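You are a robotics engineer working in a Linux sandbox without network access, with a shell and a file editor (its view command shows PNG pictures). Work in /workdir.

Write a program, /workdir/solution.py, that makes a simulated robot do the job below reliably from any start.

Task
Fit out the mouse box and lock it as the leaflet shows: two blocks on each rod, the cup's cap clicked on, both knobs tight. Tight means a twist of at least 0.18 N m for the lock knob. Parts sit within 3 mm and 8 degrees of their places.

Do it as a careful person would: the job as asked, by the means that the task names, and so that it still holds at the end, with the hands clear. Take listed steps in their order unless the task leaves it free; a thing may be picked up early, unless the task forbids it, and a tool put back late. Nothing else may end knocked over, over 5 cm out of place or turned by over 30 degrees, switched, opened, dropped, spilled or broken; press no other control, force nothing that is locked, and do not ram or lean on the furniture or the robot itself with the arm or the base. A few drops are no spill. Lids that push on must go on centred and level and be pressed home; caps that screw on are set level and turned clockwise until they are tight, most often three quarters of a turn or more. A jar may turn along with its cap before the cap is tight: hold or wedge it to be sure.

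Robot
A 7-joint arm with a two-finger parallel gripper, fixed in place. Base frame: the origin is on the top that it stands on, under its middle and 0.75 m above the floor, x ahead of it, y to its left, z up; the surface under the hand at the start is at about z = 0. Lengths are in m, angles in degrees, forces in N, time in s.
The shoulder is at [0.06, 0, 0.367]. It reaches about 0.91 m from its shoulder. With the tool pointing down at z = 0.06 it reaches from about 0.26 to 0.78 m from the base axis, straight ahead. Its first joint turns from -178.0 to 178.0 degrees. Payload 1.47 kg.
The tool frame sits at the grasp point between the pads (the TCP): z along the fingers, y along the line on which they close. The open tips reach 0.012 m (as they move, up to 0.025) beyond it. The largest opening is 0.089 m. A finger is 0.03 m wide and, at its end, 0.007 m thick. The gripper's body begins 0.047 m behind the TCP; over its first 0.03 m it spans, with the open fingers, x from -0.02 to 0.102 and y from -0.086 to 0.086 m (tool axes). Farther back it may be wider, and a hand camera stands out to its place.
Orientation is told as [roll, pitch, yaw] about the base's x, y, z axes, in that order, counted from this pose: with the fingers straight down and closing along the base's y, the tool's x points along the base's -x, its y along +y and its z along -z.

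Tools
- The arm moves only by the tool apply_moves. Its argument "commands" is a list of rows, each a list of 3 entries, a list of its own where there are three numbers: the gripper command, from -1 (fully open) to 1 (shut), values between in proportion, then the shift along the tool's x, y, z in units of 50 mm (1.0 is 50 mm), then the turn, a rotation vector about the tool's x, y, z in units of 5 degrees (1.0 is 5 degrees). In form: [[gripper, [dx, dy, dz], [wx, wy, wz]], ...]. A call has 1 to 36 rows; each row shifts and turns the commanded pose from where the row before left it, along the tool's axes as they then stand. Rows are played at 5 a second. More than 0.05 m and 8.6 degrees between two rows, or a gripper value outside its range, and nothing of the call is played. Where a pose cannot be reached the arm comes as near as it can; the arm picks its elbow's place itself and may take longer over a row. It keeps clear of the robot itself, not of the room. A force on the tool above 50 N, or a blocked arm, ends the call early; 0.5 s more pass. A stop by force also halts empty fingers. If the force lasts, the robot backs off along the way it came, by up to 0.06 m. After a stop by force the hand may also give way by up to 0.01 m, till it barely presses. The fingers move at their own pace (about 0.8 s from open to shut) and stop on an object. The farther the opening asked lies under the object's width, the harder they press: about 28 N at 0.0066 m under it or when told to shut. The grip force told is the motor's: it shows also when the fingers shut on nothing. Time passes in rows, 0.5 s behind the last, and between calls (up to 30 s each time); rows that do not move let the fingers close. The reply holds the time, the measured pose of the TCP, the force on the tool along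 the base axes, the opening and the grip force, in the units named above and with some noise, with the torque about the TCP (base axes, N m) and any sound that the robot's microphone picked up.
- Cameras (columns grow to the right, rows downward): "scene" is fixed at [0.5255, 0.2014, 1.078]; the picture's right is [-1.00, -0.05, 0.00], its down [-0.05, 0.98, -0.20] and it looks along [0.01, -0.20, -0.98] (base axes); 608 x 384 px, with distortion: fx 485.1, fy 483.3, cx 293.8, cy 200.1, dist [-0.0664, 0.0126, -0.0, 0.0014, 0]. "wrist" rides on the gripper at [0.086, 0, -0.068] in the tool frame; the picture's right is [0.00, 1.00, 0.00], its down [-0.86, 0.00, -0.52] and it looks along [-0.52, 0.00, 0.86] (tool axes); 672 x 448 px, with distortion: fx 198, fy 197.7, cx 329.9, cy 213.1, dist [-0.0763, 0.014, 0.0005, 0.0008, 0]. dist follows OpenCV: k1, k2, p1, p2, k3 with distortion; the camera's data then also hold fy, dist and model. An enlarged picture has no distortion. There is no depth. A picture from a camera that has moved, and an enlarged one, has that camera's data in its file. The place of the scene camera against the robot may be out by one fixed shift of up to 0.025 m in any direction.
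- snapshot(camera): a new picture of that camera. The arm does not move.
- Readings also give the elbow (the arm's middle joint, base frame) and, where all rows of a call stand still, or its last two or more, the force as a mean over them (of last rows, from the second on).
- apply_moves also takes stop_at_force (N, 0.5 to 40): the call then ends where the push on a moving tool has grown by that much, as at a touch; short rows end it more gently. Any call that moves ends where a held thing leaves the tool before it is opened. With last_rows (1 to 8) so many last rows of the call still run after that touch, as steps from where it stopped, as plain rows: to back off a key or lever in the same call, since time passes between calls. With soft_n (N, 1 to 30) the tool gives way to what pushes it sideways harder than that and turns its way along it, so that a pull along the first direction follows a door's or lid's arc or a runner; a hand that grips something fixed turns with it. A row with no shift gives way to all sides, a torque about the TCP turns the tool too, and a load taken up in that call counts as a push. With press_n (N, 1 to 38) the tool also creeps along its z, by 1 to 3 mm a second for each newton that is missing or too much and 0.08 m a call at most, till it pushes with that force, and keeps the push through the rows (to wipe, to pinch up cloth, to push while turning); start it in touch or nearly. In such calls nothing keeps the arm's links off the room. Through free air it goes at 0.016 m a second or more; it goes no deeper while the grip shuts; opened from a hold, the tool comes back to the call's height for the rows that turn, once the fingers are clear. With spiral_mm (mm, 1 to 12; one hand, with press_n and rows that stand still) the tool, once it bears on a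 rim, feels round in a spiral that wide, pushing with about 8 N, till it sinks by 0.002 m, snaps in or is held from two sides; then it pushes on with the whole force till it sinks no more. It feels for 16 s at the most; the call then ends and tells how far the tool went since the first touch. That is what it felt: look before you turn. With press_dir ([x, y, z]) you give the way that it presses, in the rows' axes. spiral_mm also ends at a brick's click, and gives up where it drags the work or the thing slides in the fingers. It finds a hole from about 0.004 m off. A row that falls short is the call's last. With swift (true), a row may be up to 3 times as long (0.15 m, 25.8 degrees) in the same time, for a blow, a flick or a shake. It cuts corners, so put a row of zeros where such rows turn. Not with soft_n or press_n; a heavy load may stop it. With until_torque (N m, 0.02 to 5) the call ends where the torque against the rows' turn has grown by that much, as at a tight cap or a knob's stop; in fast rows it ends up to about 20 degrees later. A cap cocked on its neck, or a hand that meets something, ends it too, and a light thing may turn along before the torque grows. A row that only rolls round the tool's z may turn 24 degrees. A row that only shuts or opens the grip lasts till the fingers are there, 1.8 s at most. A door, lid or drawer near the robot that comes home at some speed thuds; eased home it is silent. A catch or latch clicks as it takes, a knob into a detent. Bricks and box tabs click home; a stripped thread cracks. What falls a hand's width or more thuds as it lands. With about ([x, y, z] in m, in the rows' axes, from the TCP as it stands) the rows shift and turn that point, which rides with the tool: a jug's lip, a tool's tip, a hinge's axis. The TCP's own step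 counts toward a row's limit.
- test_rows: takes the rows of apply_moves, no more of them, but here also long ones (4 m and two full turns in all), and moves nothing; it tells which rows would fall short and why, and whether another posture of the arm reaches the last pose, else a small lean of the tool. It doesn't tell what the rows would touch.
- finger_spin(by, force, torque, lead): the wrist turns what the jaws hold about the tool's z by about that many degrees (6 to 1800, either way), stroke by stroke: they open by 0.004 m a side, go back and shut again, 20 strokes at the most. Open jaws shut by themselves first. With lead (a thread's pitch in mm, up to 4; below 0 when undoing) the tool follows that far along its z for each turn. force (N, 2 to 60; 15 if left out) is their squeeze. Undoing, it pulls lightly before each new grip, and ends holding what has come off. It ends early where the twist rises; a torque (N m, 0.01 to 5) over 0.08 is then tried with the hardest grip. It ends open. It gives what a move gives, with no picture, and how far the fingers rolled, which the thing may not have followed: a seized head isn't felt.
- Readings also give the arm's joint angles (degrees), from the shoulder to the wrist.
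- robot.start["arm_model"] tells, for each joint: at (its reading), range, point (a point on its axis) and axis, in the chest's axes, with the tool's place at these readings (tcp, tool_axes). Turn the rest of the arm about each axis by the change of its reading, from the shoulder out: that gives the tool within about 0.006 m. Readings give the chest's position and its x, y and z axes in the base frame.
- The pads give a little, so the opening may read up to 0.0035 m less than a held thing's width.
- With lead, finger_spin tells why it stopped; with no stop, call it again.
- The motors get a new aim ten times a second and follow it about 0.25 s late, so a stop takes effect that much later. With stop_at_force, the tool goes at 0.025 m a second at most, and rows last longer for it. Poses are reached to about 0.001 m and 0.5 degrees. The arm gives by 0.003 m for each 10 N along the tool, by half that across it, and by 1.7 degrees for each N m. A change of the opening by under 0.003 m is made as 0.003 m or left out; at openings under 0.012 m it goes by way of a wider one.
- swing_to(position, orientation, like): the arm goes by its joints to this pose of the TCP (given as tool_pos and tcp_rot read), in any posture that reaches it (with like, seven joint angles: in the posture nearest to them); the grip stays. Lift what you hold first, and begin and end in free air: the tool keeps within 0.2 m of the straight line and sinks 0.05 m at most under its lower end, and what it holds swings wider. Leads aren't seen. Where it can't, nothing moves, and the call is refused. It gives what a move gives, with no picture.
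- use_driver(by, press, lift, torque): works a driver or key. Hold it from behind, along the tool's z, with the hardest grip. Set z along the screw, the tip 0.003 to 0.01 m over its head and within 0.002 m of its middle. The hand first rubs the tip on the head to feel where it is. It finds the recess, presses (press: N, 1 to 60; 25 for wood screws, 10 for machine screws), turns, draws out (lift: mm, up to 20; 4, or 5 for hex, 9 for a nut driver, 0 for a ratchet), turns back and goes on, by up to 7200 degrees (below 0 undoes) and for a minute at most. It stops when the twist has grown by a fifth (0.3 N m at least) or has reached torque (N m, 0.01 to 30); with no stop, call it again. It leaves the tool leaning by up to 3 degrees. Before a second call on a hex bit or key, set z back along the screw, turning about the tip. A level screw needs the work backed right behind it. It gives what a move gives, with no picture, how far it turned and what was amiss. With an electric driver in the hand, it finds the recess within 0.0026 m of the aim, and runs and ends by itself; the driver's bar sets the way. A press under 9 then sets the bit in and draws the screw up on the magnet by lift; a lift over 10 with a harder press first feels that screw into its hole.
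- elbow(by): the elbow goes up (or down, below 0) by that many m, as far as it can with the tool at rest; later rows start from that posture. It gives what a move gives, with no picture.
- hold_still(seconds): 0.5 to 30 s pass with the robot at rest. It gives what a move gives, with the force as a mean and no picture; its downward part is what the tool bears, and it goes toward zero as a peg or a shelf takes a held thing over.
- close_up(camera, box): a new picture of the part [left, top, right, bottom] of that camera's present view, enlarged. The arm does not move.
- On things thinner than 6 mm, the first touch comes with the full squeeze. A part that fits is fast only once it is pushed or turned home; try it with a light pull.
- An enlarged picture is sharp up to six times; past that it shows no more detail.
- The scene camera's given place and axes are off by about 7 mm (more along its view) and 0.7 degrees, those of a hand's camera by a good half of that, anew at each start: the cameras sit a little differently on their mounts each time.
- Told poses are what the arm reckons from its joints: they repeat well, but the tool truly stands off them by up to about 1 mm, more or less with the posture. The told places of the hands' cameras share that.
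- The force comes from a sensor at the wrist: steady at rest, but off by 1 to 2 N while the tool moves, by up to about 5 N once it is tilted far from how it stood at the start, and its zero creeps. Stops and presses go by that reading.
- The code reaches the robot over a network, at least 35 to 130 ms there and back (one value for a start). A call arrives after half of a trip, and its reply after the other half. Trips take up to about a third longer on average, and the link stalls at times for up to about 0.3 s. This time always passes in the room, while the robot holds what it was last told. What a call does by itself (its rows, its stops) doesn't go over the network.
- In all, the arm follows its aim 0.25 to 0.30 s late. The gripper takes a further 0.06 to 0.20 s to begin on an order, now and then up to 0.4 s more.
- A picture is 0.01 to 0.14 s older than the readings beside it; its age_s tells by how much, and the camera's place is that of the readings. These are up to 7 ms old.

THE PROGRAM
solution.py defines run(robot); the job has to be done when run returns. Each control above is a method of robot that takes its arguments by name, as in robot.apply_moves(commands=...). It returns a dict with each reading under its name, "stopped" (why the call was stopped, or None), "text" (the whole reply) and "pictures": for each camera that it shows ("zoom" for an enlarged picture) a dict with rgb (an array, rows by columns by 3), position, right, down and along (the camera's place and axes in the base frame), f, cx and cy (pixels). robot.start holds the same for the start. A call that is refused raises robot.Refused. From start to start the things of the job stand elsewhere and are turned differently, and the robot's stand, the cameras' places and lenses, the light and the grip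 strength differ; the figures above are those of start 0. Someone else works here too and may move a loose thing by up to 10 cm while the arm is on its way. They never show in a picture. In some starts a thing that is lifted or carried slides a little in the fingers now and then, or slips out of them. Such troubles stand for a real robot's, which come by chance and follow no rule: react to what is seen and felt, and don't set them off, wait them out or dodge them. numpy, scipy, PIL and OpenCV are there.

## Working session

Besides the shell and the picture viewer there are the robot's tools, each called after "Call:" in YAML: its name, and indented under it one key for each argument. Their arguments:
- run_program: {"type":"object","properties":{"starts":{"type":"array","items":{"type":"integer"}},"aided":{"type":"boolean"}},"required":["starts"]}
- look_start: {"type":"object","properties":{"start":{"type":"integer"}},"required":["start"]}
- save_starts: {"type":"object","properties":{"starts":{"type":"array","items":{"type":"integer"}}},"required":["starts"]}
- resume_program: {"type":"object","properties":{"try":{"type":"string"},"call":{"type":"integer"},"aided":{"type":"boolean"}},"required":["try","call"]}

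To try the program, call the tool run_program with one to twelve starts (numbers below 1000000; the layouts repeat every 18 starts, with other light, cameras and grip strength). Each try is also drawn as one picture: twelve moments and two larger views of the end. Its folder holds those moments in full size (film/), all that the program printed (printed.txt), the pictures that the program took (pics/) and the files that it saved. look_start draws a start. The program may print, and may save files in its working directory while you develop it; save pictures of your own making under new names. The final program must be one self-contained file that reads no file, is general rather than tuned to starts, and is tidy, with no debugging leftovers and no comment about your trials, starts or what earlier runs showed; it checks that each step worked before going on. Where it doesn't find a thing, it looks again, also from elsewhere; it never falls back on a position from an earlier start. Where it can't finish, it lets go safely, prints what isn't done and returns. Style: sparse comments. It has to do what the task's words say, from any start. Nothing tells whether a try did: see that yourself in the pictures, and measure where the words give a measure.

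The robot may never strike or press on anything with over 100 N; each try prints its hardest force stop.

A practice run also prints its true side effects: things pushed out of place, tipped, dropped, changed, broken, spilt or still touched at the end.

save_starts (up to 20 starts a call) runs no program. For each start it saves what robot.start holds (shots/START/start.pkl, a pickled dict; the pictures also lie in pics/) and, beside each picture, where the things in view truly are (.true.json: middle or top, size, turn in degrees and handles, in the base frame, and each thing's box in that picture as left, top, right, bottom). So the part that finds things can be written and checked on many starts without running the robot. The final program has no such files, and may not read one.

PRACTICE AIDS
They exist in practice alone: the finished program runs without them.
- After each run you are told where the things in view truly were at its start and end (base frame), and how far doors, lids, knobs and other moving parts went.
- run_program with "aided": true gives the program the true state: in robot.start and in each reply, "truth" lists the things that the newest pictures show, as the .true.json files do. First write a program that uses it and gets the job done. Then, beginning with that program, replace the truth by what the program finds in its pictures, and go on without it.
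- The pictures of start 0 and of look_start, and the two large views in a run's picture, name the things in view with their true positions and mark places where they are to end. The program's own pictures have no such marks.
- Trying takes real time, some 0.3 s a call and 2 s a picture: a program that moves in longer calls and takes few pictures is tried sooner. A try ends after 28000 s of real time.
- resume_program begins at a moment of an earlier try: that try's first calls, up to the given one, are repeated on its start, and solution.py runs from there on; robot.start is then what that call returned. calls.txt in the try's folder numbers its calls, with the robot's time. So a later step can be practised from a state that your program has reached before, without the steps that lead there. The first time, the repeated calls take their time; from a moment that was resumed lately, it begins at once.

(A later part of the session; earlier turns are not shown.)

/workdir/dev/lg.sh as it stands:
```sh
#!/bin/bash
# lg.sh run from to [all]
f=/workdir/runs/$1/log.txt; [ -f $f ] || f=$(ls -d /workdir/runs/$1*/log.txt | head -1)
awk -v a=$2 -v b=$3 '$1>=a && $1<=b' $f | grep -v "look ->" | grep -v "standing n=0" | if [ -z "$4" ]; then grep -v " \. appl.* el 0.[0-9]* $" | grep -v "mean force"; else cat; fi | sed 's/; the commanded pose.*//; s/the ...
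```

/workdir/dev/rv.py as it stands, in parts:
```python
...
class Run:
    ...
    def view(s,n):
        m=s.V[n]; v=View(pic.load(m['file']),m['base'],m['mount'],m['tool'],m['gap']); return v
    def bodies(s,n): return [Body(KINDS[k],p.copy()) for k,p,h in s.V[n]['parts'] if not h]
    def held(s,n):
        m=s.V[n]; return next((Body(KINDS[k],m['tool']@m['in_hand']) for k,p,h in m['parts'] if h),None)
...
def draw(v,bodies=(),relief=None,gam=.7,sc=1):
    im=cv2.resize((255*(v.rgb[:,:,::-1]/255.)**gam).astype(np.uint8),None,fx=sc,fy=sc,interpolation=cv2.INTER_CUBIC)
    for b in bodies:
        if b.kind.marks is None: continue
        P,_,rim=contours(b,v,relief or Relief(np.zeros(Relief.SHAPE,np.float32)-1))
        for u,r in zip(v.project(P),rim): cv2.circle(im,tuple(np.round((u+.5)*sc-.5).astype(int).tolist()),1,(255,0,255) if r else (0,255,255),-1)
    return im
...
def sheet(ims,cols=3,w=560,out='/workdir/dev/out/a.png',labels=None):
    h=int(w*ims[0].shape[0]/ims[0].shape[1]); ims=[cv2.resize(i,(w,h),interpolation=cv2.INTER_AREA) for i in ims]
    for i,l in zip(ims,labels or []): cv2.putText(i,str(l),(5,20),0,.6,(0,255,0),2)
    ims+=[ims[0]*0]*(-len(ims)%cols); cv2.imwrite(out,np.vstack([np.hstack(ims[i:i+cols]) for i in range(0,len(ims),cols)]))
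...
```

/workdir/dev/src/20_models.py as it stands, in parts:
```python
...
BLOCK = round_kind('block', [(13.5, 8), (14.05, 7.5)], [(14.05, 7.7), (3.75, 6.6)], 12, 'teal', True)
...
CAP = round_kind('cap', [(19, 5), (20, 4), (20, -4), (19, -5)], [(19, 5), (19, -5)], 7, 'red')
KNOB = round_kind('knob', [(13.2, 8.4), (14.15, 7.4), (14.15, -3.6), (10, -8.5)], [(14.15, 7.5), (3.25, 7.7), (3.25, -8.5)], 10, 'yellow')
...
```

Call:
run_program:
  starts: [18,19,20,21,22,23,24,25,26,27,28,29]
  aided: true

```text
start 18: the program ran to its end; ended at 3436 s after 2295 calls; force stops 0; side effects: mouse knob0 on the floor; picture: runs/015_start18/film.png
truly, at the start (base frame, m): baffle middle [0.627, 0.015, 0.03], turned 180.0 degrees; bait rod middle [0.38, -0.21, 0.029], turned 180.0 degrees; bait block middle [0.383, -0.065, 0.013], turned -35.0 degrees; bait block middle [0.706, -0.02, 0.013], turned -45.0 degrees; baffle middle [0.503, 0.015, 0.03], turned 180.0 degrees; bait rod middle [0.325, -0.21, 0.029], turned 180.0 degrees; bait block middle [0.418, 0.026, 0.013], turned 166.0 degrees; bait block middle [0.311, -0.127, 0.013], turned 98.0 degrees; lure cup middle [0.574, 0.067, 0.018], turned 99.0 degrees; box lid middle [0.844, -0.048, 0.017], turned 80.0 degrees; lock knob middle [0.216, -0.174, 0.014], turned -108.0 degrees; lock knob middle [0.216, -0.103, 0.014], turned 19.0 degrees; vented cap middle [0.279, -0.052, 0.01], turned -100.0 degrees; mouse box kit board middle [0.565, -0.09, 0.01], turned 180.0 degrees; mouse box middle [0.565, -0.135, 0.051], turned 180.0 degrees
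truly, at the end (base frame, m): box lid middle [0.565, -0.134, 0.093], turned -180.0 degrees; lock knob middle [1.124, 0.626, -0.736], turned -159.0 degrees; mouse box kit board middle [0.565, -0.09, 0.01], turned 180.0 degrees; mouse box middle [0.565, -0.135, 0.051], turned -180.0 degrees
truly, parts that move: blue cold water paddle turns from 0 (shut) to 20 (open) degrees: -0 at the start, -0 to -0 on the way, -0 at the end; red hot water paddle turns from 0 (shut) to 20 (open) degrees: -0 at the start, -0 to -0 on the way, -0 at the end; spray bottle trigger turns from 0 (shut) to 20 (open) degrees: -0 at the start, -0 to -0 on the way, -0 at the end
[326] the knob is not where it was put
[475] no knob is in sight
[592] no knob is in sight
[691] no knob is in sight
[811] no knob is in sight
[970] no knob is in sight
[1096] no knob is in sight
[1240] no knob is in sight
[1348] no knob is in sight
[1456] no knob is in sight
[1582] no knob is in sight
[1681] no knob is in sight
[1789] no knob is in sight
[1924] no knob is in sight
[2041] no knob is in sight
[2167] no knob is in sight
[2295] Not done: knob
calls 2295 pics 698 cpu 472

start 19: the program ran to its end; ended at 1016 s after 435 calls; force stops 0; side effects: none; picture: runs/015_start19/film.png
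truly, at the start (base frame, m): baffle middle [0.433, 0.454, 0.03], turned -135.0 degrees; bait rod middle [0.417, 0.12, 0.029], turned -135.0 degrees; bait block middle [0.359, 0.17, 0.013], turned -153.0 degrees; bait block middle [0.283, 0.269, 0.013], turned 38.0 degrees; baffle middle [0.345, 0.366, 0.03], turned -135.0 degrees; bait rod middle [0.378, 0.081, 0.029], turned -135.0 degrees; bait block middle [0.327, 0.122, 0.013], turned -135.0 degrees; bait block middle [0.3, 0.214, 0.013], turned 172.0 degrees; lure cup middle [0.238, 0.324, 0.018], turned -14.0 degrees; box lid middle [0.65, 0.509, 0.017], turned -45.0 degrees; lock knob middle [0.283, 0.078, 0.014], turned -135.0 degrees; lock knob middle [0.222, 0.089, 0.014], turned -77.0 degrees; vented cap middle [0.212, 0.219, 0.01], turned -135.0 degrees
truly, at the end (base frame, m): box lid middle [0.495, 0.305, 0.093], turned -135.0 degrees; lock knob middle [0.58, 0.389, 0.093], turned 173.0 degrees; lock knob middle [0.41, 0.219, 0.093], turned -95.0 degrees; mouse box middle [0.495, 0.304, 0.051], turned -135.0 degrees; mouse box kit board middle [0.463, 0.336, 0.01], turned -135.0 degrees; leaflet middle [0.491, -0.032, 0.133], turned -135.0 degrees; old toothbrush middle [0.191, -0.064, 0.008], turned -131.0 degrees
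[382] the knob is not where it was put
[435] The box is fitted out and locked.
calls 435 pics 85 cpu 123

start 20: the simulator could not run this start; take another

start 21: the program ran to its end; ended at 963 s after 384 calls; force stops 0; side effects: none; picture: runs/015_start21/film.png
truly, at the start (base frame, m): baffle middle [0.433, 0.454, 0.03], turned -135.0 degrees; bait rod middle [0.417, 0.12, 0.029], turned -135.0 degrees; bait block middle [0.267, 0.27, 0.013], turned -78.0 degrees; bait block middle [0.329, 0.234, 0.013], turned 51.0 degrees; baffle middle [0.345, 0.366, 0.03], turned -135.0 degrees; bait rod middle [0.378, 0.081, 0.029], turned -135.0 degrees; bait block middle [0.347, 0.158, 0.013], turned -73.0 degrees; bait block middle [0.233, 0.314, 0.013], turned -62.0 degrees; lure cup middle [0.272, 0.361, 0.018], turned -27.0 degrees; box lid middle [0.65, 0.509, 0.017], turned -45.0 degrees; lock knob middle [0.304, 0.052, 0.014], turned -17.0 degrees; lock knob middle [0.253, 0.14, 0.014], turned 91.0 degrees; vented cap middle [0.212, 0.219, 0.01], turned -135.0 degrees; mouse box middle [0.495, 0.304, 0.051], turned -135.0 degrees; mouse box kit board middle [0.463, 0.336, 0.01], turned -135.0 degrees; blue cold water paddle middle [0.776, 0.14, 0.2], turned to -0.0 degrees (shut 0.0, open 20.0)
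truly, at the end (base frame, m): box lid middle [0.495, 0.304, 0.093], turned -135.0 degrees; lock knob middle [0.41, 0.218, 0.093], turned -15.0 degrees; lock knob middle [0.579, 0.389, 0.093], turned 20.0 degrees; mouse box middle [0.495, 0.303, 0.051], turned -135.0 degrees; mouse box kit board middle [0.463, 0.336, 0.01], turned -135.0 degrees; leaflet middle [0.491, -0.032, 0.133], turned -135.0 degrees; blue cold water paddle middle [0.776, 0.14, 0.2], turned to -0.0 degrees (shut 0.0, open 20.0); old toothbrush middle [0.191, -0.064, 0.008], turned -131.0 degrees; red hot water paddle middle [0.851, 0.21, 0.2], turned to -0.0 degrees (shut 0.0, open 20.0)
truly, parts that move: blue cold water paddle turns from 0 (shut) to 20 (open) degrees: -0 at the start, -0 to -0 on the way, -0 at the end; red hot water paddle turns from 0 (shut) to 20 (open) degrees: -0 at the start, -0 to -0 on the way, -0 at the end; spray bottle trigger turns from 0 (shut) to 20 (open) degrees: -0 at the start, -0 to -0 on the way, -0 at the end
[384] The box is fitted out and locked.
calls 384 pics 73 cpu 99

start 22: the program ran to its end; ended at 935 s after 409 calls; force stops 0; side effects: none; picture: runs/015_start22/film.png
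truly, at the start (base frame, m): baffle middle [0.433, 0.454, 0.03], turned -135.0 degrees; bait rod middle [0.417, 0.12, 0.029], turned -135.0 degrees; bait block middle [0.316, 0.193, 0.013], turned -140.0 degrees; bait block middle [0.414, 0.497, 0.013], turned -159.0 degrees; baffle middle [0.345, 0.366, 0.03], turned -135.0 degrees; bait rod middle [0.378, 0.081, 0.029], turned -135.0 degrees; bait block middle [0.35, 0.152, 0.013], turned 137.0 degrees; bait block middle [0.368, 0.438, 0.013], turned 107.0 degrees; lure cup middle [0.25, 0.313, 0.018], turned -135.0 degrees; box lid middle [0.65, 0.509, 0.017], turned -45.0 degrees; lock knob middle [0.286, 0.045, 0.014], turned 78.0 degrees; lock knob middle [0.239, 0.122, 0.014], turned -135.0 degrees; vented cap middle [0.212, 0.219, 0.01], turned -135.0 degrees; leaflet middle [0.491, -0.032, 0.133], turned -135.0 degrees; blue cold water paddle middle [0.776, 0.14, 0.2], turned to -0.0 degrees (shut 0.0, open 20.0); mouse box middle [0.495, 0.304, 0.051], turned -135.0 degrees
truly, at the end (base frame, m): box lid middle [0.495, 0.306, 0.093], turned -135.0 degrees; lock knob middle [0.58, 0.389, 0.093], turned 21.0 degrees; lock knob middle [0.41, 0.219, 0.093], turned -151.0 degrees; mouse box middle [0.495, 0.304, 0.051], turned -135.0 degrees; mouse box kit board middle [0.463, 0.336, 0.01], turned -135.0 degrees; leaflet middle [0.491, -0.032, 0.133], turned -135.0 degrees; old toothbrush middle [0.191, -0.064, 0.008], turned -131.0 degrees
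truly, parts that move: blue cold water paddle turns from 0 (shut) to 20 (open) degrees: -0 at the start, -0 to -0 on the way, -0 at the end; red hot water paddle turns from 0 (shut) to 20 (open) degrees: -0 at the start, -0 to -0 on the way, -0 at the end
[264] the cap slipped out
[409] The box is fitted out and locked.
calls 409 pics 77 cpu 97

start 23: the program ran to its end; ended at 1118 s after 517 calls; force stops 0; side effects: none; picture: runs/015_start23/film.png
truly, at the start (base frame, m): baffle middle [0.433, 0.454, 0.03], turned -135.0 degrees; bait rod middle [0.417, 0.12, 0.029], turned -135.0 degrees; bait block middle [0.378, 0.186, 0.013], turned -9.0 degrees; bait block middle [0.234, 0.296, 0.013], turned 177.0 degrees; baffle middle [0.345, 0.366, 0.03], turned -135.0 degrees; bait rod middle [0.378, 0.081, 0.029], turned -135.0 degrees; bait block middle [0.327, 0.122, 0.013], turned -135.0 degrees; bait block middle [0.298, 0.17, 0.013], turned -77.0 degrees; lure cup middle [0.269, 0.254, 0.018], turned -115.0 degrees; box lid middle [0.678, 0.477, 0.017], turned -44.0 degrees; lock knob middle [0.269, 0.038, 0.014], turned -95.0 degrees; lock knob middle [0.239, 0.122, 0.014], turned -135.0 degrees; vented cap middle [0.222, 0.191, 0.01], turned -58.0 degrees; leaflet middle [0.491, -0.032, 0.133], turned -135.0 degrees; mouse box middle [0.495, 0.304, 0.051], turned -135.0 degrees; blue cold water paddle middle [0.776, 0.14, 0.2], turned to -0.0 degrees (shut 0.0, open 20.0)
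truly, at the end (base frame, m): box lid middle [0.496, 0.305, 0.093], turned -135.0 degrees; lock knob middle [0.41, 0.219, 0.093], turned -100.0 degrees; lock knob middle [0.58, 0.389, 0.093], turned 129.0 degrees; mouse box middle [0.495, 0.304, 0.051], turned -135.0 degrees; mouse box kit board middle [0.463, 0.336, 0.01], turned -135.0 degrees; leaflet middle [0.491, -0.032, 0.133], turned -135.0 degrees; blue cold water paddle middle [0.776, 0.14, 0.2], turned to -0.0 degrees (shut 0.0, open 20.0); old toothbrush middle [0.191, -0.064, 0.008], turned -131.0 degrees; red hot water paddle middle [0.851, 0.21, 0.2], turned to -0.0 degrees (shut 0.0, open 20.0)
truly, parts that move: blue cold water paddle turns from 0 (shut) to 20 (open) degrees: -0 at the start, -0 to -0 on the way, -0 at the end; spray bottle trigger turns from 0 (shut) to 20 (open) degrees: -0 at the start, -0 to -0 on the way, -0 at the end; red hot water paddle turns from 0 (shut) to 20 (open) degrees: -0 at the start, -0 to -0 on the way, -0 at the end
[266] the cap is not where it was put
[272] the cap is not where it was
[278] the cap is not where it was
[284] the cap is not where it was
[290] the cap is not where it was
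[296] the cap is not where it was
[302] the cap is not where it was
[318] the cap was not between the fingers
[324] the cap is not where it was
[330] the cap is not where it was
[336] the cap is not where it was
[431] the knob is not where it was put
[485] the knob is not where it was put
[517] The box is fitted out and locked.
calls 517 pics 112 cpu 134

start 24: the simulator could not run this start; take another

start 25: the simulator could not run this start; take another

start 26: the program ran to its end; ended at 1977 s after 1373 calls; force stops 0; side effects: none; picture: runs/015_start26/film.png
truly, at the start (base frame, m): baffle middle [0.433, 0.454, 0.03], turned -135.0 degrees; bait rod middle [0.417, 0.12, 0.029], turned -135.0 degrees; bait block middle [0.208, 0.286, 0.013], turned 117.0 degrees; bait block middle [0.349, 0.186, 0.013], turned -21.0 degrees; baffle middle [0.345, 0.366, 0.03], turned -135.0 degrees; bait rod middle [0.378, 0.081, 0.029], turned -135.0 degrees; bait block middle [0.327, 0.122, 0.013], turned -135.0 degrees; bait block middle [0.269, 0.204, 0.013], turned -17.0 degrees; lure cup middle [0.26, 0.311, 0.018], turned -29.0 degrees; box lid middle [0.65, 0.509, 0.017], turned -45.0 degrees; lock knob middle [0.308, 0.069, 0.014], turned -102.0 degrees; lock knob middle [0.26, 0.109, 0.014], turned 122.0 degrees; vented cap middle [0.212, 0.219, 0.01], turned -135.0 degrees
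truly, at the end (base frame, m): baffle middle [0.532, 0.358, 0.056], turned -135.0 degrees; bait block middle [0.562, 0.33, 0.067], turned 146.0 degrees; bait block middle [0.329, 0.147, 0.019], turned -120.0 degrees; baffle middle [0.441, 0.267, 0.056], turned -135.0 degrees; bait rod middle [0.47, 0.237, 0.055], turned -122.0 degrees; bait block middle [0.563, 0.329, 0.051], turned 167.0 degrees; bait block middle [0.47, 0.238, 0.051], turned 24.0 degrees; lure cup middle [0.26, 0.311, 0.018], turned -29.0 degrees; box lid middle [0.65, 0.509, 0.017], turned -45.0 degrees; lock knob middle [0.308, 0.069, 0.014], turned -102.0 degrees; lock knob middle [0.26, 0.109, 0.014], turned 122.0 degrees; vented cap middle [0.212, 0.219, 0.01], turned -135.0 degrees; leaflet middle [0.491, -0.032, 0.133], turned -135.0 degrees; old toothbrush middle [0.191, -0.064, 0.008], turned -131.0 degrees; mouse box middle [0.495, 0.304, 0.051], turned -135.0 degrees; mouse box kit board middle [0.463, 0.336, 0.01], turned -135.0 degrees
truly, parts that move: blue cold water paddle turns from 0 (shut) to 20 (open) degrees: -0 at the start, -0 to -0 on the way, -0 at the end; red hot water paddle turns from 0 (shut) to 20 (open) degrees: -0 at the start, -0 to -0 on the way, -0 at the end; spray bottle trigger turns from 0 (shut) to 20 (open) degrees: -0 at the start, -0 to -0 on the way, -0 at the end
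[151] the block slipped out
[186] the block is not where it was put
[324] the block is not where it was put
[359] the block is not where it was put
[493] the block is not where it was put
[548] the block is not where it was put
[845] the block is not where it was put
[878] the block is not where it was put
[931] the block is not where it was put
[966] the block is not where it was put
[1021] the block is not where it was put
[1056] the block is not where it was put
[1111] the block is not where it was put
[1146] the block is not where it was put
[1359] the block is not where it was put
[1373] Not done: block, cup, cap, lid, knob, knob
calls 1373 pics 312 cpu 342

start 27: the simulator could not run this start; take another

start 28: the program ran to its end; ended at 927 s after 389 calls; force stops 0; side effects: none; picture: runs/015_start28/film.png
truly, at the start (base frame, m): baffle middle [0.433, 0.454, 0.03], turned -135.0 degrees; bait rod middle [0.417, 0.12, 0.029], turned -135.0 degrees; bait block middle [0.368, 0.435, 0.013], turned -148.0 degrees; bait block middle [0.267, 0.363, 0.013], turned 92.0 degrees; baffle middle [0.345, 0.366, 0.03], turned -135.0 degrees; bait rod middle [0.378, 0.081, 0.029], turned -135.0 degrees; bait block middle [0.293, 0.158, 0.013], turned -171.0 degrees; bait block middle [0.245, 0.307, 0.013], turned -82.0 degrees; lure cup middle [0.285, 0.248, 0.018], turned 144.0 degrees; box lid middle [0.67, 0.538, 0.017], turned -40.0 degrees; lock knob middle [0.273, 0.067, 0.014], turned -58.0 degrees; lock knob middle [0.239, 0.122, 0.014], turned -135.0 degrees; vented cap middle [0.237, 0.2, 0.01], turned 5.0 degrees; mouse box middle [0.495, 0.304, 0.051], turned -135.0 degrees; leaflet middle [0.491, -0.032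, 0.133], turned -135.0 degrees; mouse box kit board middle [0.463, 0.336, 0.01], turned -135.0 degrees
truly, at the end (base frame, m): box lid middle [0.495, 0.305, 0.093], turned -135.0 degrees; lock knob middle [0.58, 0.389, 0.093], turned -129.0 degrees; lock knob middle [0.41, 0.22, 0.093], turned -149.0 degrees; mouse box middle [0.495, 0.304, 0.051], turned -135.0 degrees; mouse box kit board middle [0.463, 0.336, 0.01], turned -135.0 degrees; leaflet middle [0.491, -0.032, 0.133], turned -135.0 degrees; blue cold water paddle middle [0.776, 0.14, 0.2], turned to -0.0 degrees (shut 0.0, open 20.0); old toothbrush middle [0.191, -0.064, 0.008], turned -131.0 degrees; red hot water paddle middle [0.851, 0.21, 0.2], turned to -0.0 degrees (shut 0.0, open 20.0)
truly, parts that move: blue cold water paddle turns from 0 (shut) to 20 (open) degrees: -0 at the start, -0 to -0 on the way, -0 at the end; red hot water paddle turns from 0 (shut) to 20 (open) degrees: -0 at the start, -0 to -0 on the way, -0 at the end; spray bottle trigger turns from 0 (shut) to 20 (open) degrees: -0 at the start, -0 to -0 on the way, -0 at the end
[389] The box is fitted out and locked.
calls 389 pics 74 cpu 113

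start 29: the simulator could not run this start; take another
```

```bash
cd /workdir; ls -d runs/015*; du -sh runs; df -h /workdir | tail -1; free -m | head -2; for s in 20 24 25 27 29; do ls runs/015_start$s 2>/dev/null | head; done; W=200 dev/lg.sh 015_start18 305 345 all | cut -c1-4,9- | sed 's/J \[.*\] el//' | grep -v "n=0"
```

```text
runs/015_start18
runs/015_start19
runs/015_start20
runs/015_start21
runs/015_start22
runs/015_start23
runs/015_start24
runs/015_start25
runs/015_start26
runs/015_start27
runs/015_start28
runs/015_start29
1.4G	runs
/dev/vda        252G  2.8G   79G   4% /
               total        used        free      shared  buff/cache   available
Mem:            3984         356        3652          13         200        3628
log.txt
pics
printed.txt
solution.py
views.pkl
log.txt
pics
printed.txt
solution.py
views.pkl
log.txt
pics
printed.txt
solution.py
views.pkl
log.txt
pics
printed.txt
solution.py
views.pkl
log.txt
pics
printed.txt
solution.py
views.pkl
305    reachable -> cost 0.3 to [120.8  -0.2  93.7] w 28 in hand [ 0.  0. 22.] lean 10 open 40/40
306    . apply 15  [-345.6  -39.7   86.6] F [0.0, -0.9, 0.2] gap 40.5  0.66 
307    refit -> 1.00 knob [-349.5  -38.9   13.5] tilt 0.0 err [-1.  -1.2  0.8] tilt 0
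308    reachable -> cost 0.3 to [120.8  -0.2  93.7] w 28 in hand [ 0.  0. 22.] lean 10 open 40/40
309    . apply 2  [-345.8  -40.2   79.9] F [0.1, -0.6, 0.2] gap 40.5  0.66 
310    . apply 13 {'stop_at_force': 8} [-346.2  -40.3   35.3] F [0.2, -0.4, 0.3] gap 40.0  0.64 
311    . apply 1  [-346.2  -40.3   35.3] F [-0.1, -0.6, 0.3] gap 27.1  0.64 ['mean force: [0.06, -0.56, 0.33]']
312    look_in_hand -> 0.73 hand [ 0.1  0.7 22.2] axis [-11.    0.1 -56.2] knob [-350.1  -39.7   13.5] tilt 0.8 err [-1.6  0.   0.7] tilt 0
313    . apply 4  [-346.3  -39.9   50.8] F [-0.2, -0.8, 0.2] gap 27.1  0.65 
313   deliver knob
314    . apply 29  [122.8   4.  151.5] F [-0.3, -0.4, 0.2] gap 26.9  0.52 
315    look_in_hand -> 0.19 hand [ 0.1  0.7 22.2] axis [-11.    0.1 -56.2] knob [120.8   0.2 129.7] tilt 0.5 err [-1.8 -4.1 -6. ] tilt 1
315    mouth -> [-1.  -1.4  0. ]
315    set_down [121.9   2.1 115.5]
316     . apply 1  [121.4   1.4 143.7] F [-0.1, -0.5, 0.4] gap 26.9  0.51 
317     . apply 1  [122.2   3.1 143.8] F [-0.3, -0.5, 0.1] gap 26.9  0.51 
318     . apply 1  [121.7   1.4 142.9] F [-0.5, -0.6, 0.1] gap 26.9  0.51 
319     . apply 13 {'stop_at_force': 7} [123.1   2.5 120.6] F [-0.6, -0.6, 1.4] gap 26.9  0.50 ["stopped in row 13: F
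319    set_down -> True off [1.2 0.4 5.1]
320    . apply 1  [122.    2.1 120.5] F [-0.1, -0.7, 0.1] gap 40.0  0.50 ['mean force: [-0.07, -0.63, 0.26]']
321    . apply 4  [121.7   2.2 175.9] F [-0.3, -0.3, 0.5] gap 40.0  0.52 
321    confirm knob [120.8  -1.3  98.9] tilt 0.4 err [ -1.7  -5.6 -36.9] tilt 1
322     . apply 1  [121.6   2.1 175.3] F [-0.2, -1.0, 0.3] gap 88.8  0.52 ['mean force: [-0.05, -0.73, 0.31]', 'heard: thud']
323     refit -> 0.13 knob [123.4  -0.2  98.9] tilt 0.1 err [471.7 -33.5  86.1] tilt 0
325     . apply 9  [ 84.    8.7 202.6] F [-0.2, -0.8, -0.1] gap 88.8  0.59 
326     refit -> 0.12 knob [124.2  -2.1  98.9] tilt 0.1 err [472.6 -35.4  86.1] tilt 0
326   PRINT the knob is not where it was put
326   hunt ('knob', array([124.2,  -2.1,  98.9]))
328    . apply 3  [ 61.8  13.8 251.2] F [-0.1, -0.6, 0.4] gap 88.8  0.64 
329    best -> knob standing n=2284 0.36 [-1. 33. 94.] t0; 0.28 [54. 33. 94.] t0; 0.27 [29. 34. 94.] t0
329    best -> knob fallen n=200000 0.57 [ 71.  33. 100.] t102; 0.40 [  9.  52. 100.] t104; 0.39 [ 37.  52. 100.] t76; 0.39 [65. 32. 99.] t127; 0.29 [ 20.  51. 101.] t104; 0.29 [ 66.  32. 104.] t1
329    inspect ('knob', array([70.8, 33.4, 99.7]), 0.03)
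331     . apply 9  [ 61.4  67.5 213.7] F [0.0, -0.9, 0.1] gap 88.8  0.61 
334     . apply 10  [-16.1  56.5 177. ] F [-0.1, -0.6, 0.1] gap 88.8  0.64 
337     . apply 10  [ 46.2   8.1 213.5] F [0.3, -0.4, 0.2] gap 88.8  0.60 
338     best -> knob fallen n=62820 0.22 [46. 37. 94.] t74; 0.21 [49. 45. 86.] t86; 0.21 [65. 40. 92.] t105; 0.19 [ 45.  40. 101.] t142; 0.17 [ 44.  40. 101.] t36; 0.16 [54. 36. 94.] t172
338    inspect -> None
338    inspect ('knob', array([124.2,  -2.1,  41. ]), 0.06)
340     . apply 16  [115.3  31.6 155.1] F [0.1, -0.4, 0.5] gap 88.8  0.55 
343     . apply 10  [ 37.2  20.6 119. ] F [-0.1, -0.9, 0.8] gap 88.8  0.59 
```

```bash
cd /workdir && for s in 20 24 25 27 29; do echo == $s; tail -n 2 runs/015_start$s/log.txt | cut -c1-160; tail -n 3 runs/015_start$s/printed.txt; ls -l --time-style=+%T runs/015_start$s/log.txt | cut -d' ' -f5-7; done; for s in 18 19 21 22 23 26 28; do ls -l --time-style=+%T runs/015_start$s/log.txt runs/015_start$s/solution.py | cut -d' ' -f5- | tr '\n' ' '; echo; done; dmesg 2>/dev/null | grep -i "killed process" | tail -5 | cut -c1-200
```

```text
== 20
 50  101   best -> rod holder standing n=5695 0.33 [208.  48.  12.] t0; 0.32 [215.  89.  13.] t0; 0.26 [338. 124.  13.] t0
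 50  101   best -> rod holder standing n=8194 0.56 [-45. 143.  13.] t0; 0.42 [ 60. 126.  13.] t0; 0.31 [ 40. 128.  12.] t0
8178 22:09:25 runs/015_start20/log.txt
== 24
 45    7   best -> cup standing n=6569 0.29 [-240.  -81.   18.] t0; 0.24 [-189.  -47.   18.] t0
 47   29   . apply 3  [-59.  197.2 135.6] F [0.4, 0.2, 0.4] gap 88.9 J [8, 16, 0, 133, 0, 31, 8] el 0.64 
7646 22:01:59 runs/015_start24/log.txt
== 25
 72    9    . apply 1  [ 63.9  10.6 151.6] F [0.0, -0.2, -0.2] gap 3.9 J [-8, 33, -5, 102, 5, 44, -16] el 0.58 
 73   27    . apply 1  [ 64.1  10.6 151.6] F [0.1, -0.1, -0.6] gap 3.9 J [-8, 33, -5, 102, 6, 44, -16] el 0.58 
11987 22:01:59 runs/015_start25/log.txt
== 27
 52   56   best -> block standing n=688 0.70 [-189.  195.   13.] t0; 0.68 [-189.  195.   13.] t0; 0.68 [-189.  195.   13.] t0; 0.68 [-189.  195.   13.] t0; 0.68
 52   56   best -> block standing n=1398 0.81 [-248.   52.   13.] t0; 0.80 [-248.   52.   13.] t0; 0.71 [-189.  196.   13.] t0; 0.67 [-189.  196.   13.] t0; 0.1
5525 22:02:44 runs/015_start27/log.txt
== 29
 46  108   best -> cup standing n=2250 0.21 [327. 190.  18.] t0; 0.10 [270. 184.  18.] t0
 46  110   best -> cup standing n=5035 0.95 [ -7. 194.  18.] t0; 0.92 [ -7. 194.  18.] t0
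6976 22:03:00 runs/015_start29/log.txt
241715 23:27:46 runs/015_start18/log.txt  90131 21:47:17 runs/015_start18/solution.py 
67313 22:39:10 runs/015_start19/log.txt 90131 21:47:48 runs/015_start19/solution.py 
61671 22:37:05 runs/015_start21/log.txt 90131 21:47:17 runs/015_start21/solution.py 
64343 22:34:07 runs/015_start22/log.txt 90131 21:47:17 runs/015_start22/solution.py 
80032 22:43:09 runs/015_start23/log.txt 90131 21:47:48 runs/015_start23/solution.py 
201501 23:03:02 runs/015_start26/log.txt  90131 21:47:49 runs/015_start26/solution.py 
60968 22:35:55 runs/015_start28/log.txt 90131 21:48:36 runs/015_start28/solution.py 
```

```bash
cd /workdir && f() { W=200 dev/lg.sh $1 $2 $3 $4 | cut -c1-4,9- | sed 's/J \[.*\] el//' | grep -v "n=0\|reachable"; }; f 015_start19 365 392; echo; f 015_start23 250 275;  echo; f 015_start23 415 435; echo; f 015_start26 140 200; python - <<'E'
import sys; sys.path.insert(0,'/workdir/dev')
from rv import *
ims=[];L=[]
for name,ns in (('015_start18',(312,315)),('015_start23',(263,266,272)),('015_start26',(183,))):
    r=Run(name)
    for n in ns:
        n=min(r.V,key=lambda k:abs(k-n)); ims.append(draw(r.view(n),[b for b in [r.held(n)] if b]+[b for b in r.bodies(n) if b.kind in (CAP,KNOB,BLOCK)])); L.append(name[-2:]+' %d'%n)
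sheet(ims,3,600,labels=L)
E
```

```text
366    look_in_hand -> 0.77 hand [-2.9 -0.2 23.8] axis [-19.8   0.  -53.8] knob [-349.6   44.6   13.5] tilt 0.1 err [-4.3  2.9 -1.8] tilt 1
367   deliver knob
369    look_in_hand -> 0.67 hand [-3.4  0.1 22.5] axis [-19.3  -0.1 -53.9] knob [-119.9   -0.1  130. ] tilt 0.4 err [-5.9  4.2 -2.4] tilt 1
369    mouth -> [-0.2  0.   0. ]
369    set_down [-110.9   -5.3  113.6]
373     . apply 13 {'stop_at_force': 7} [-111.4   -5.4  124. ] F [-0.6, 0.0, 0.7] gap 26.8  0.61 ["stopped in row 10: F
374     . apply 8 {'stop_at_force': 7} [-111.4   -5.3  124. ] F [-0.5, 0.1, 0.5] gap 26.8  0.61 ["stopped in row 3: F
375    set_down -> True off [4.8 0.6 4.8]
377    confirm knob [-115.6    0.8   98.5] tilt 0.3 err [ -1.5   5.1 -33.9] tilt 1
379     refit -> 0.06 knob [-122.     2.4   98.5] tilt 0.0 err [-15.    6.8   2.1] tilt 24
382     refit -> 0.12 knob [-121.6    2.1   98.5] tilt 0.0 err [-14.6   6.5   2.1] tilt 24
382   PRINT the knob is not where it was put
382   hunt ('knob', array([-121.6,    2.1,   98.5]))
385    best -> knob standing n=2575 0.46 [-105.   -4.   93.] t0; 0.33 [-41.  35.  94.] t0; 0.30 [-26.  34.  94.] t0
385    best -> knob fallen n=200000 0.83 [-106.   -4.  107.] t156; 0.79 [-107.   -4.  105.] t13; 0.63 [-107.   -4.  104.] t158; 0.61 [-106.   -4.  105.] t161; 0.60 [-107.   -4.  105.] t162; 0.58 [
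385    inspect ('knob', array([-106.1,   -4.4,  106.9]), 0.03)

252    look_in_hand -> 0.62 hand [-1.2 -0.8 19.4] axis [  1.4   0.  -57.3] cap [-273.9  114.3   10. ] tilt 1.3 err [-2.7  0.1 -1.3] tilt 1
253   deliver cap
255    look_in_hand -> 0.66 hand [-0.9 -1.1 19.8] axis [  4.6   0.  -57.1] cap [ -0.3 -35.3  85.2] tilt 3.3 err [-1.3 -1.3 -1.2] tilt 2
255    track_box -> True [0.5 0.7 0.7] -0.72 q 0.92
255    mouth -> [ 0.2 -0.9  0. ]
255    set_down [  1.  -36.5  75.9]
259     . apply 11 {'stop_at_force': 7} [  1.4 -36.5  76.8] F [0.9, -0.2, 0.6] gap 40.0  0.55 ["stopped in row 11: F
259    set_down -> True off [0.4 0.  0.9]
261    confirm cap [  0.9 -35.3  57. ] tilt 0.2 err [ -0.1  -1.2 -29.4] tilt 2
263     track_box -> True [0.7 0.5 0.5] -0.63 q 0.92
263     refit -> 0.39 cap [  1.  -34.   57.5] tilt 0.1 err [-2.1 -0.6 -1.9] tilt 13
266     track_box -> True [ 0.1  0.7 -0. ] -0.45 q 0.95
266     refit -> 0.51 cap [  0.4 -32.4  56.9] tilt 0.1 err [-2.8  1.  -2.4] tilt 13
266   PRINT the cap is not where it was put
266   hunt ('cap', array([  0.4, -32.4,  56.9]))
269    best -> cap standing n=943 0.99 [  1. -33.  62.] t0; 0.98 [  1. -33.  62.] t0; 0.98 [  1. -33.  62.] t0
269   hunt -> cap [  1.4 -32.5  62. ] tilt 0.0 err [-1.8  0.8  2.6] tilt 13
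269   fetch cap [  1.4 -32.5  62. ] tilt 0.0 err [-1.8  0.8  2.6] tilt 13
272    refit -> 0.48 cap [  1.9 -32.9  62. ] tilt 0.0 err [-1.3  0.5  2.6] tilt 13
272   PRINT the cap is not where it was
272   hunt ('cap', array([  1.9, -32.9,  62. ]))
275    best -> cap standing n=938 1.00 [  1. -32.  62.] t0; 0.22 [  8. -44.  62.] t0; 0.17 [ -3. -44.  62.] t0
275   hunt -> cap [  1.4 -32.3  62. ] tilt 0.0 err [-1.7  1.   2.6] tilt 13
275   fetch cap [  1.4 -32.3  62. ] tilt 0.0 err [-1.7  1.   2.6] tilt 13

415    look_in_hand -> 0.82 hand [-2.1 -0.2 23.1] axis [-10.3   0.1 -56.4] knob [-313.2   54.4   13.5] tilt 0.4 err [-4.9  0.8 -0.8] tilt 2
416   deliver knob
418    look_in_hand -> 0.67 hand [-2.   0.6 23.4] axis [-10.5   0.1 -56.3] knob [118.   -2.2 127.1] tilt 0.1 err [-1.3  4.8 -1.3] tilt 2
418    mouth -> [1.1 1.3 0. ]
418    set_down [121.9  -5.7 115.9]
422     . apply 13 {'stop_at_force': 7} [121.5  -6.5 127.4] F [1.2, 0.3, 0.6] gap 28.1  0.50 ["stopped in row 10: F
423     . apply 9 {'stop_at_force': 7} [121.4  -6.1 127.3] F [1.1, 0.3, 0.8] gap 28.1  0.50 ["stopped in row 5: F
424    set_down -> True off [-0.1  4.4  5.7]
426    confirm knob [120.2   4.6  98.9] tilt 0.4 err [  1.   11.7 -29.5] tilt 2
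428     refit -> 0.46 knob [119.6   3.4  98.2] tilt 0.1 err [-1.8  4.1 -1.2] tilt 0
431     refit -> 0.43 knob [119.5   0.7  98.2] tilt 0.1 err [-1.8  1.3 -1.2] tilt 0
431   PRINT the knob is not where it was put
431   hunt ('knob', array([119.5,   0.7,  98.2]))
434    best -> knob standing n=3004 0.56 [120.   1.  93.] t0; 0.37 [43. 34. 93.] t0; 0.24 [30. 34. 93.] t0
434    best -> knob fallen n=200000 0.93 [120.   0. 105.] t9; 0.93 [120.   0. 107.] t8; 0.92 [120.  -1. 108.] t9; 0.92 [120.  -0. 110.] t172; 0.87 [119.   0. 105.] t9; 0.87 [120.  -1. 103.] t12
434    inspect ('knob', array([119.8,   0.5, 105.3]), 0.03)

142    refit -> 0.99 block [-187.    20.1   13. ] tilt 0.0 err [-1.   0.3  0.3] tilt 0
149    look_in_hand -> 0.98 hand [ 0.1 -0.4 19.8] axis [  0.3  -0.1 -57.3] block [-187.6   20.8   13. ] tilt 0.3 err [-0.8  0.3  0.3] tilt 0
150   deliver block
151    . apply 17  [ 58.3 -29.8 128.7] F [0.5, -0.5, -0.1] gap 0.0  0.56 ['stopped in row 17: the held thing left the tool
151   PRINT the block slipped out
151   hunt ('block', array([ 58.3, -29.8, 128.7]))
154    best -> block standing n=524 0.37 [ 41. -20.  39.] t0; 0.34 [ 41. -20.  39.] t0; 0.23 [ 43. -23.  39.] t0
154    best -> block fallen n=63060 0.94 [ 42. -24.  46.] t86; 0.38 [ 42. -23.  49.] t31; 0.35 [ 43. -25.  48.] t32; 0.33 [ 43. -24.  45.] t29; 0.30 [ 43. -23.  40.] t26; 0.28 [ 42. -22.  41.] t14
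154    inspect ('block', array([ 42.4, -23.5,  46.1]), 0.03)
163     best -> block fallen n=87760 0.93 [ 42. -23.  46.] t90; 0.93 [ 42. -23.  46.] t90; 0.24 [ 42. -24.  43.] t31; 0.24 [ 43. -24.  43.] t35; 0.23 [ 42. -24.  42.] t25; 0.23 [ 42. -23.  43.] t2
163    inspect -> block [ 42.2 -23.4  46.1] tilt 89.8 err [-0.1 -0.   1.4] tilt 90
163   hunt -> block [ 42.2 -23.4  46.1] tilt 89.8 err [-0.1 -0.   1.4] tilt 90
163   fetch block [ 42.2 -23.4  46.1] tilt 89.8 err [-0.1 -0.   1.4] tilt 90
166    refit -> 0.93 block [ 42.4 -23.5  46.2] tilt 89.9 err [ 0.  -0.2  1.5] tilt 90
173    look_in_hand -> 0.89 hand [12.4 -0.3 27. ] axis [-0.  57.3 -0. ] block [ 43.3 -23.3  46.2] tilt 89.9 err [0.2 0.8 1.5] tilt 89
174   deliver block
176    look_in_hand -> 0.93 hand [12.3 -0.2 27. ] axis [-0.  57.3 -0. ] block [-195.4   29.7   40.5] tilt 89.6 err [-0.2  0.7  1.9] tilt 89
176    mouth -> [0. 0. 0.]
176    set_down [-206.8   26.6   46. ]
180     . apply 9 {'stop_at_force': 7} [-207.    26.9   47.1] F [0.0, -0.2, 1.2] gap 15.9  0.62 ["stopped in row 8: F
180    set_down -> True off [-0.3  0.3  1.1]
182    confirm block [-195.2   30.4   20.1] tilt 89.8 err [  0.    1.4 -18.5] tilt 89
183     refit -> 0.41 block [-197.1   29.5   19. ] tilt 89.9 err [8.7 2.6 0.4] tilt 90
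186     refit -> 0.27 block [-197.    29.3   19. ] tilt 89.8 err [8.9 2.4 0.4] tilt 90
186   PRINT the block is not where it was put
186   hunt ('block', array([-197. ,   29.3,   19. ]))
189    . elbow 0 {'by': 0.043913476388991346} [-213.9   92.1  225.5] F [0.1, -0.6, 0.1] gap 88.8  0.65 
190    best -> block standing n=476 0.35 [-206.   25.   13.] t0; 0.35 [-206.   25.   13.] t0; 0.34 [-206.   25.   13.] t0
190    best -> block fallen n=57090 0.96 [-207.   27.   16.] t88; 0.44 [-206.   26.   16.] t7; 0.43 [-206.   25.   14.] t36; 0.40 [-207.   28.   16.] t36; 0.38 [-207.   29.   19.] t36; 0.36 [-207.
190    inspect ('block', array([-206.5,   26.6,   15.5]), 0.03)
199     best -> block fallen n=68400 0.98 [-206.   27.   19.] t90; 0.27 [-207.   26.   15.] t30; 0.26 [-207.   26.   14.] t27; 0.24 [-207.   26.   14.] t26; 0.24 [-207.   29.   18.] t38; 0.23 [-20
199    inspect -> block [-206.4   27.    19.5] tilt 89.7 err [-0.5  0.1  0.8] tilt 90
199   hunt -> block [-206.4   27.    19.5] tilt 89.7 err [-0.5  0.1  0.8] tilt 90
199   fetch block [-246.9  -10.4   13. ] tilt 0.0 err [-0.1 -0.5  0.3] tilt 0
```

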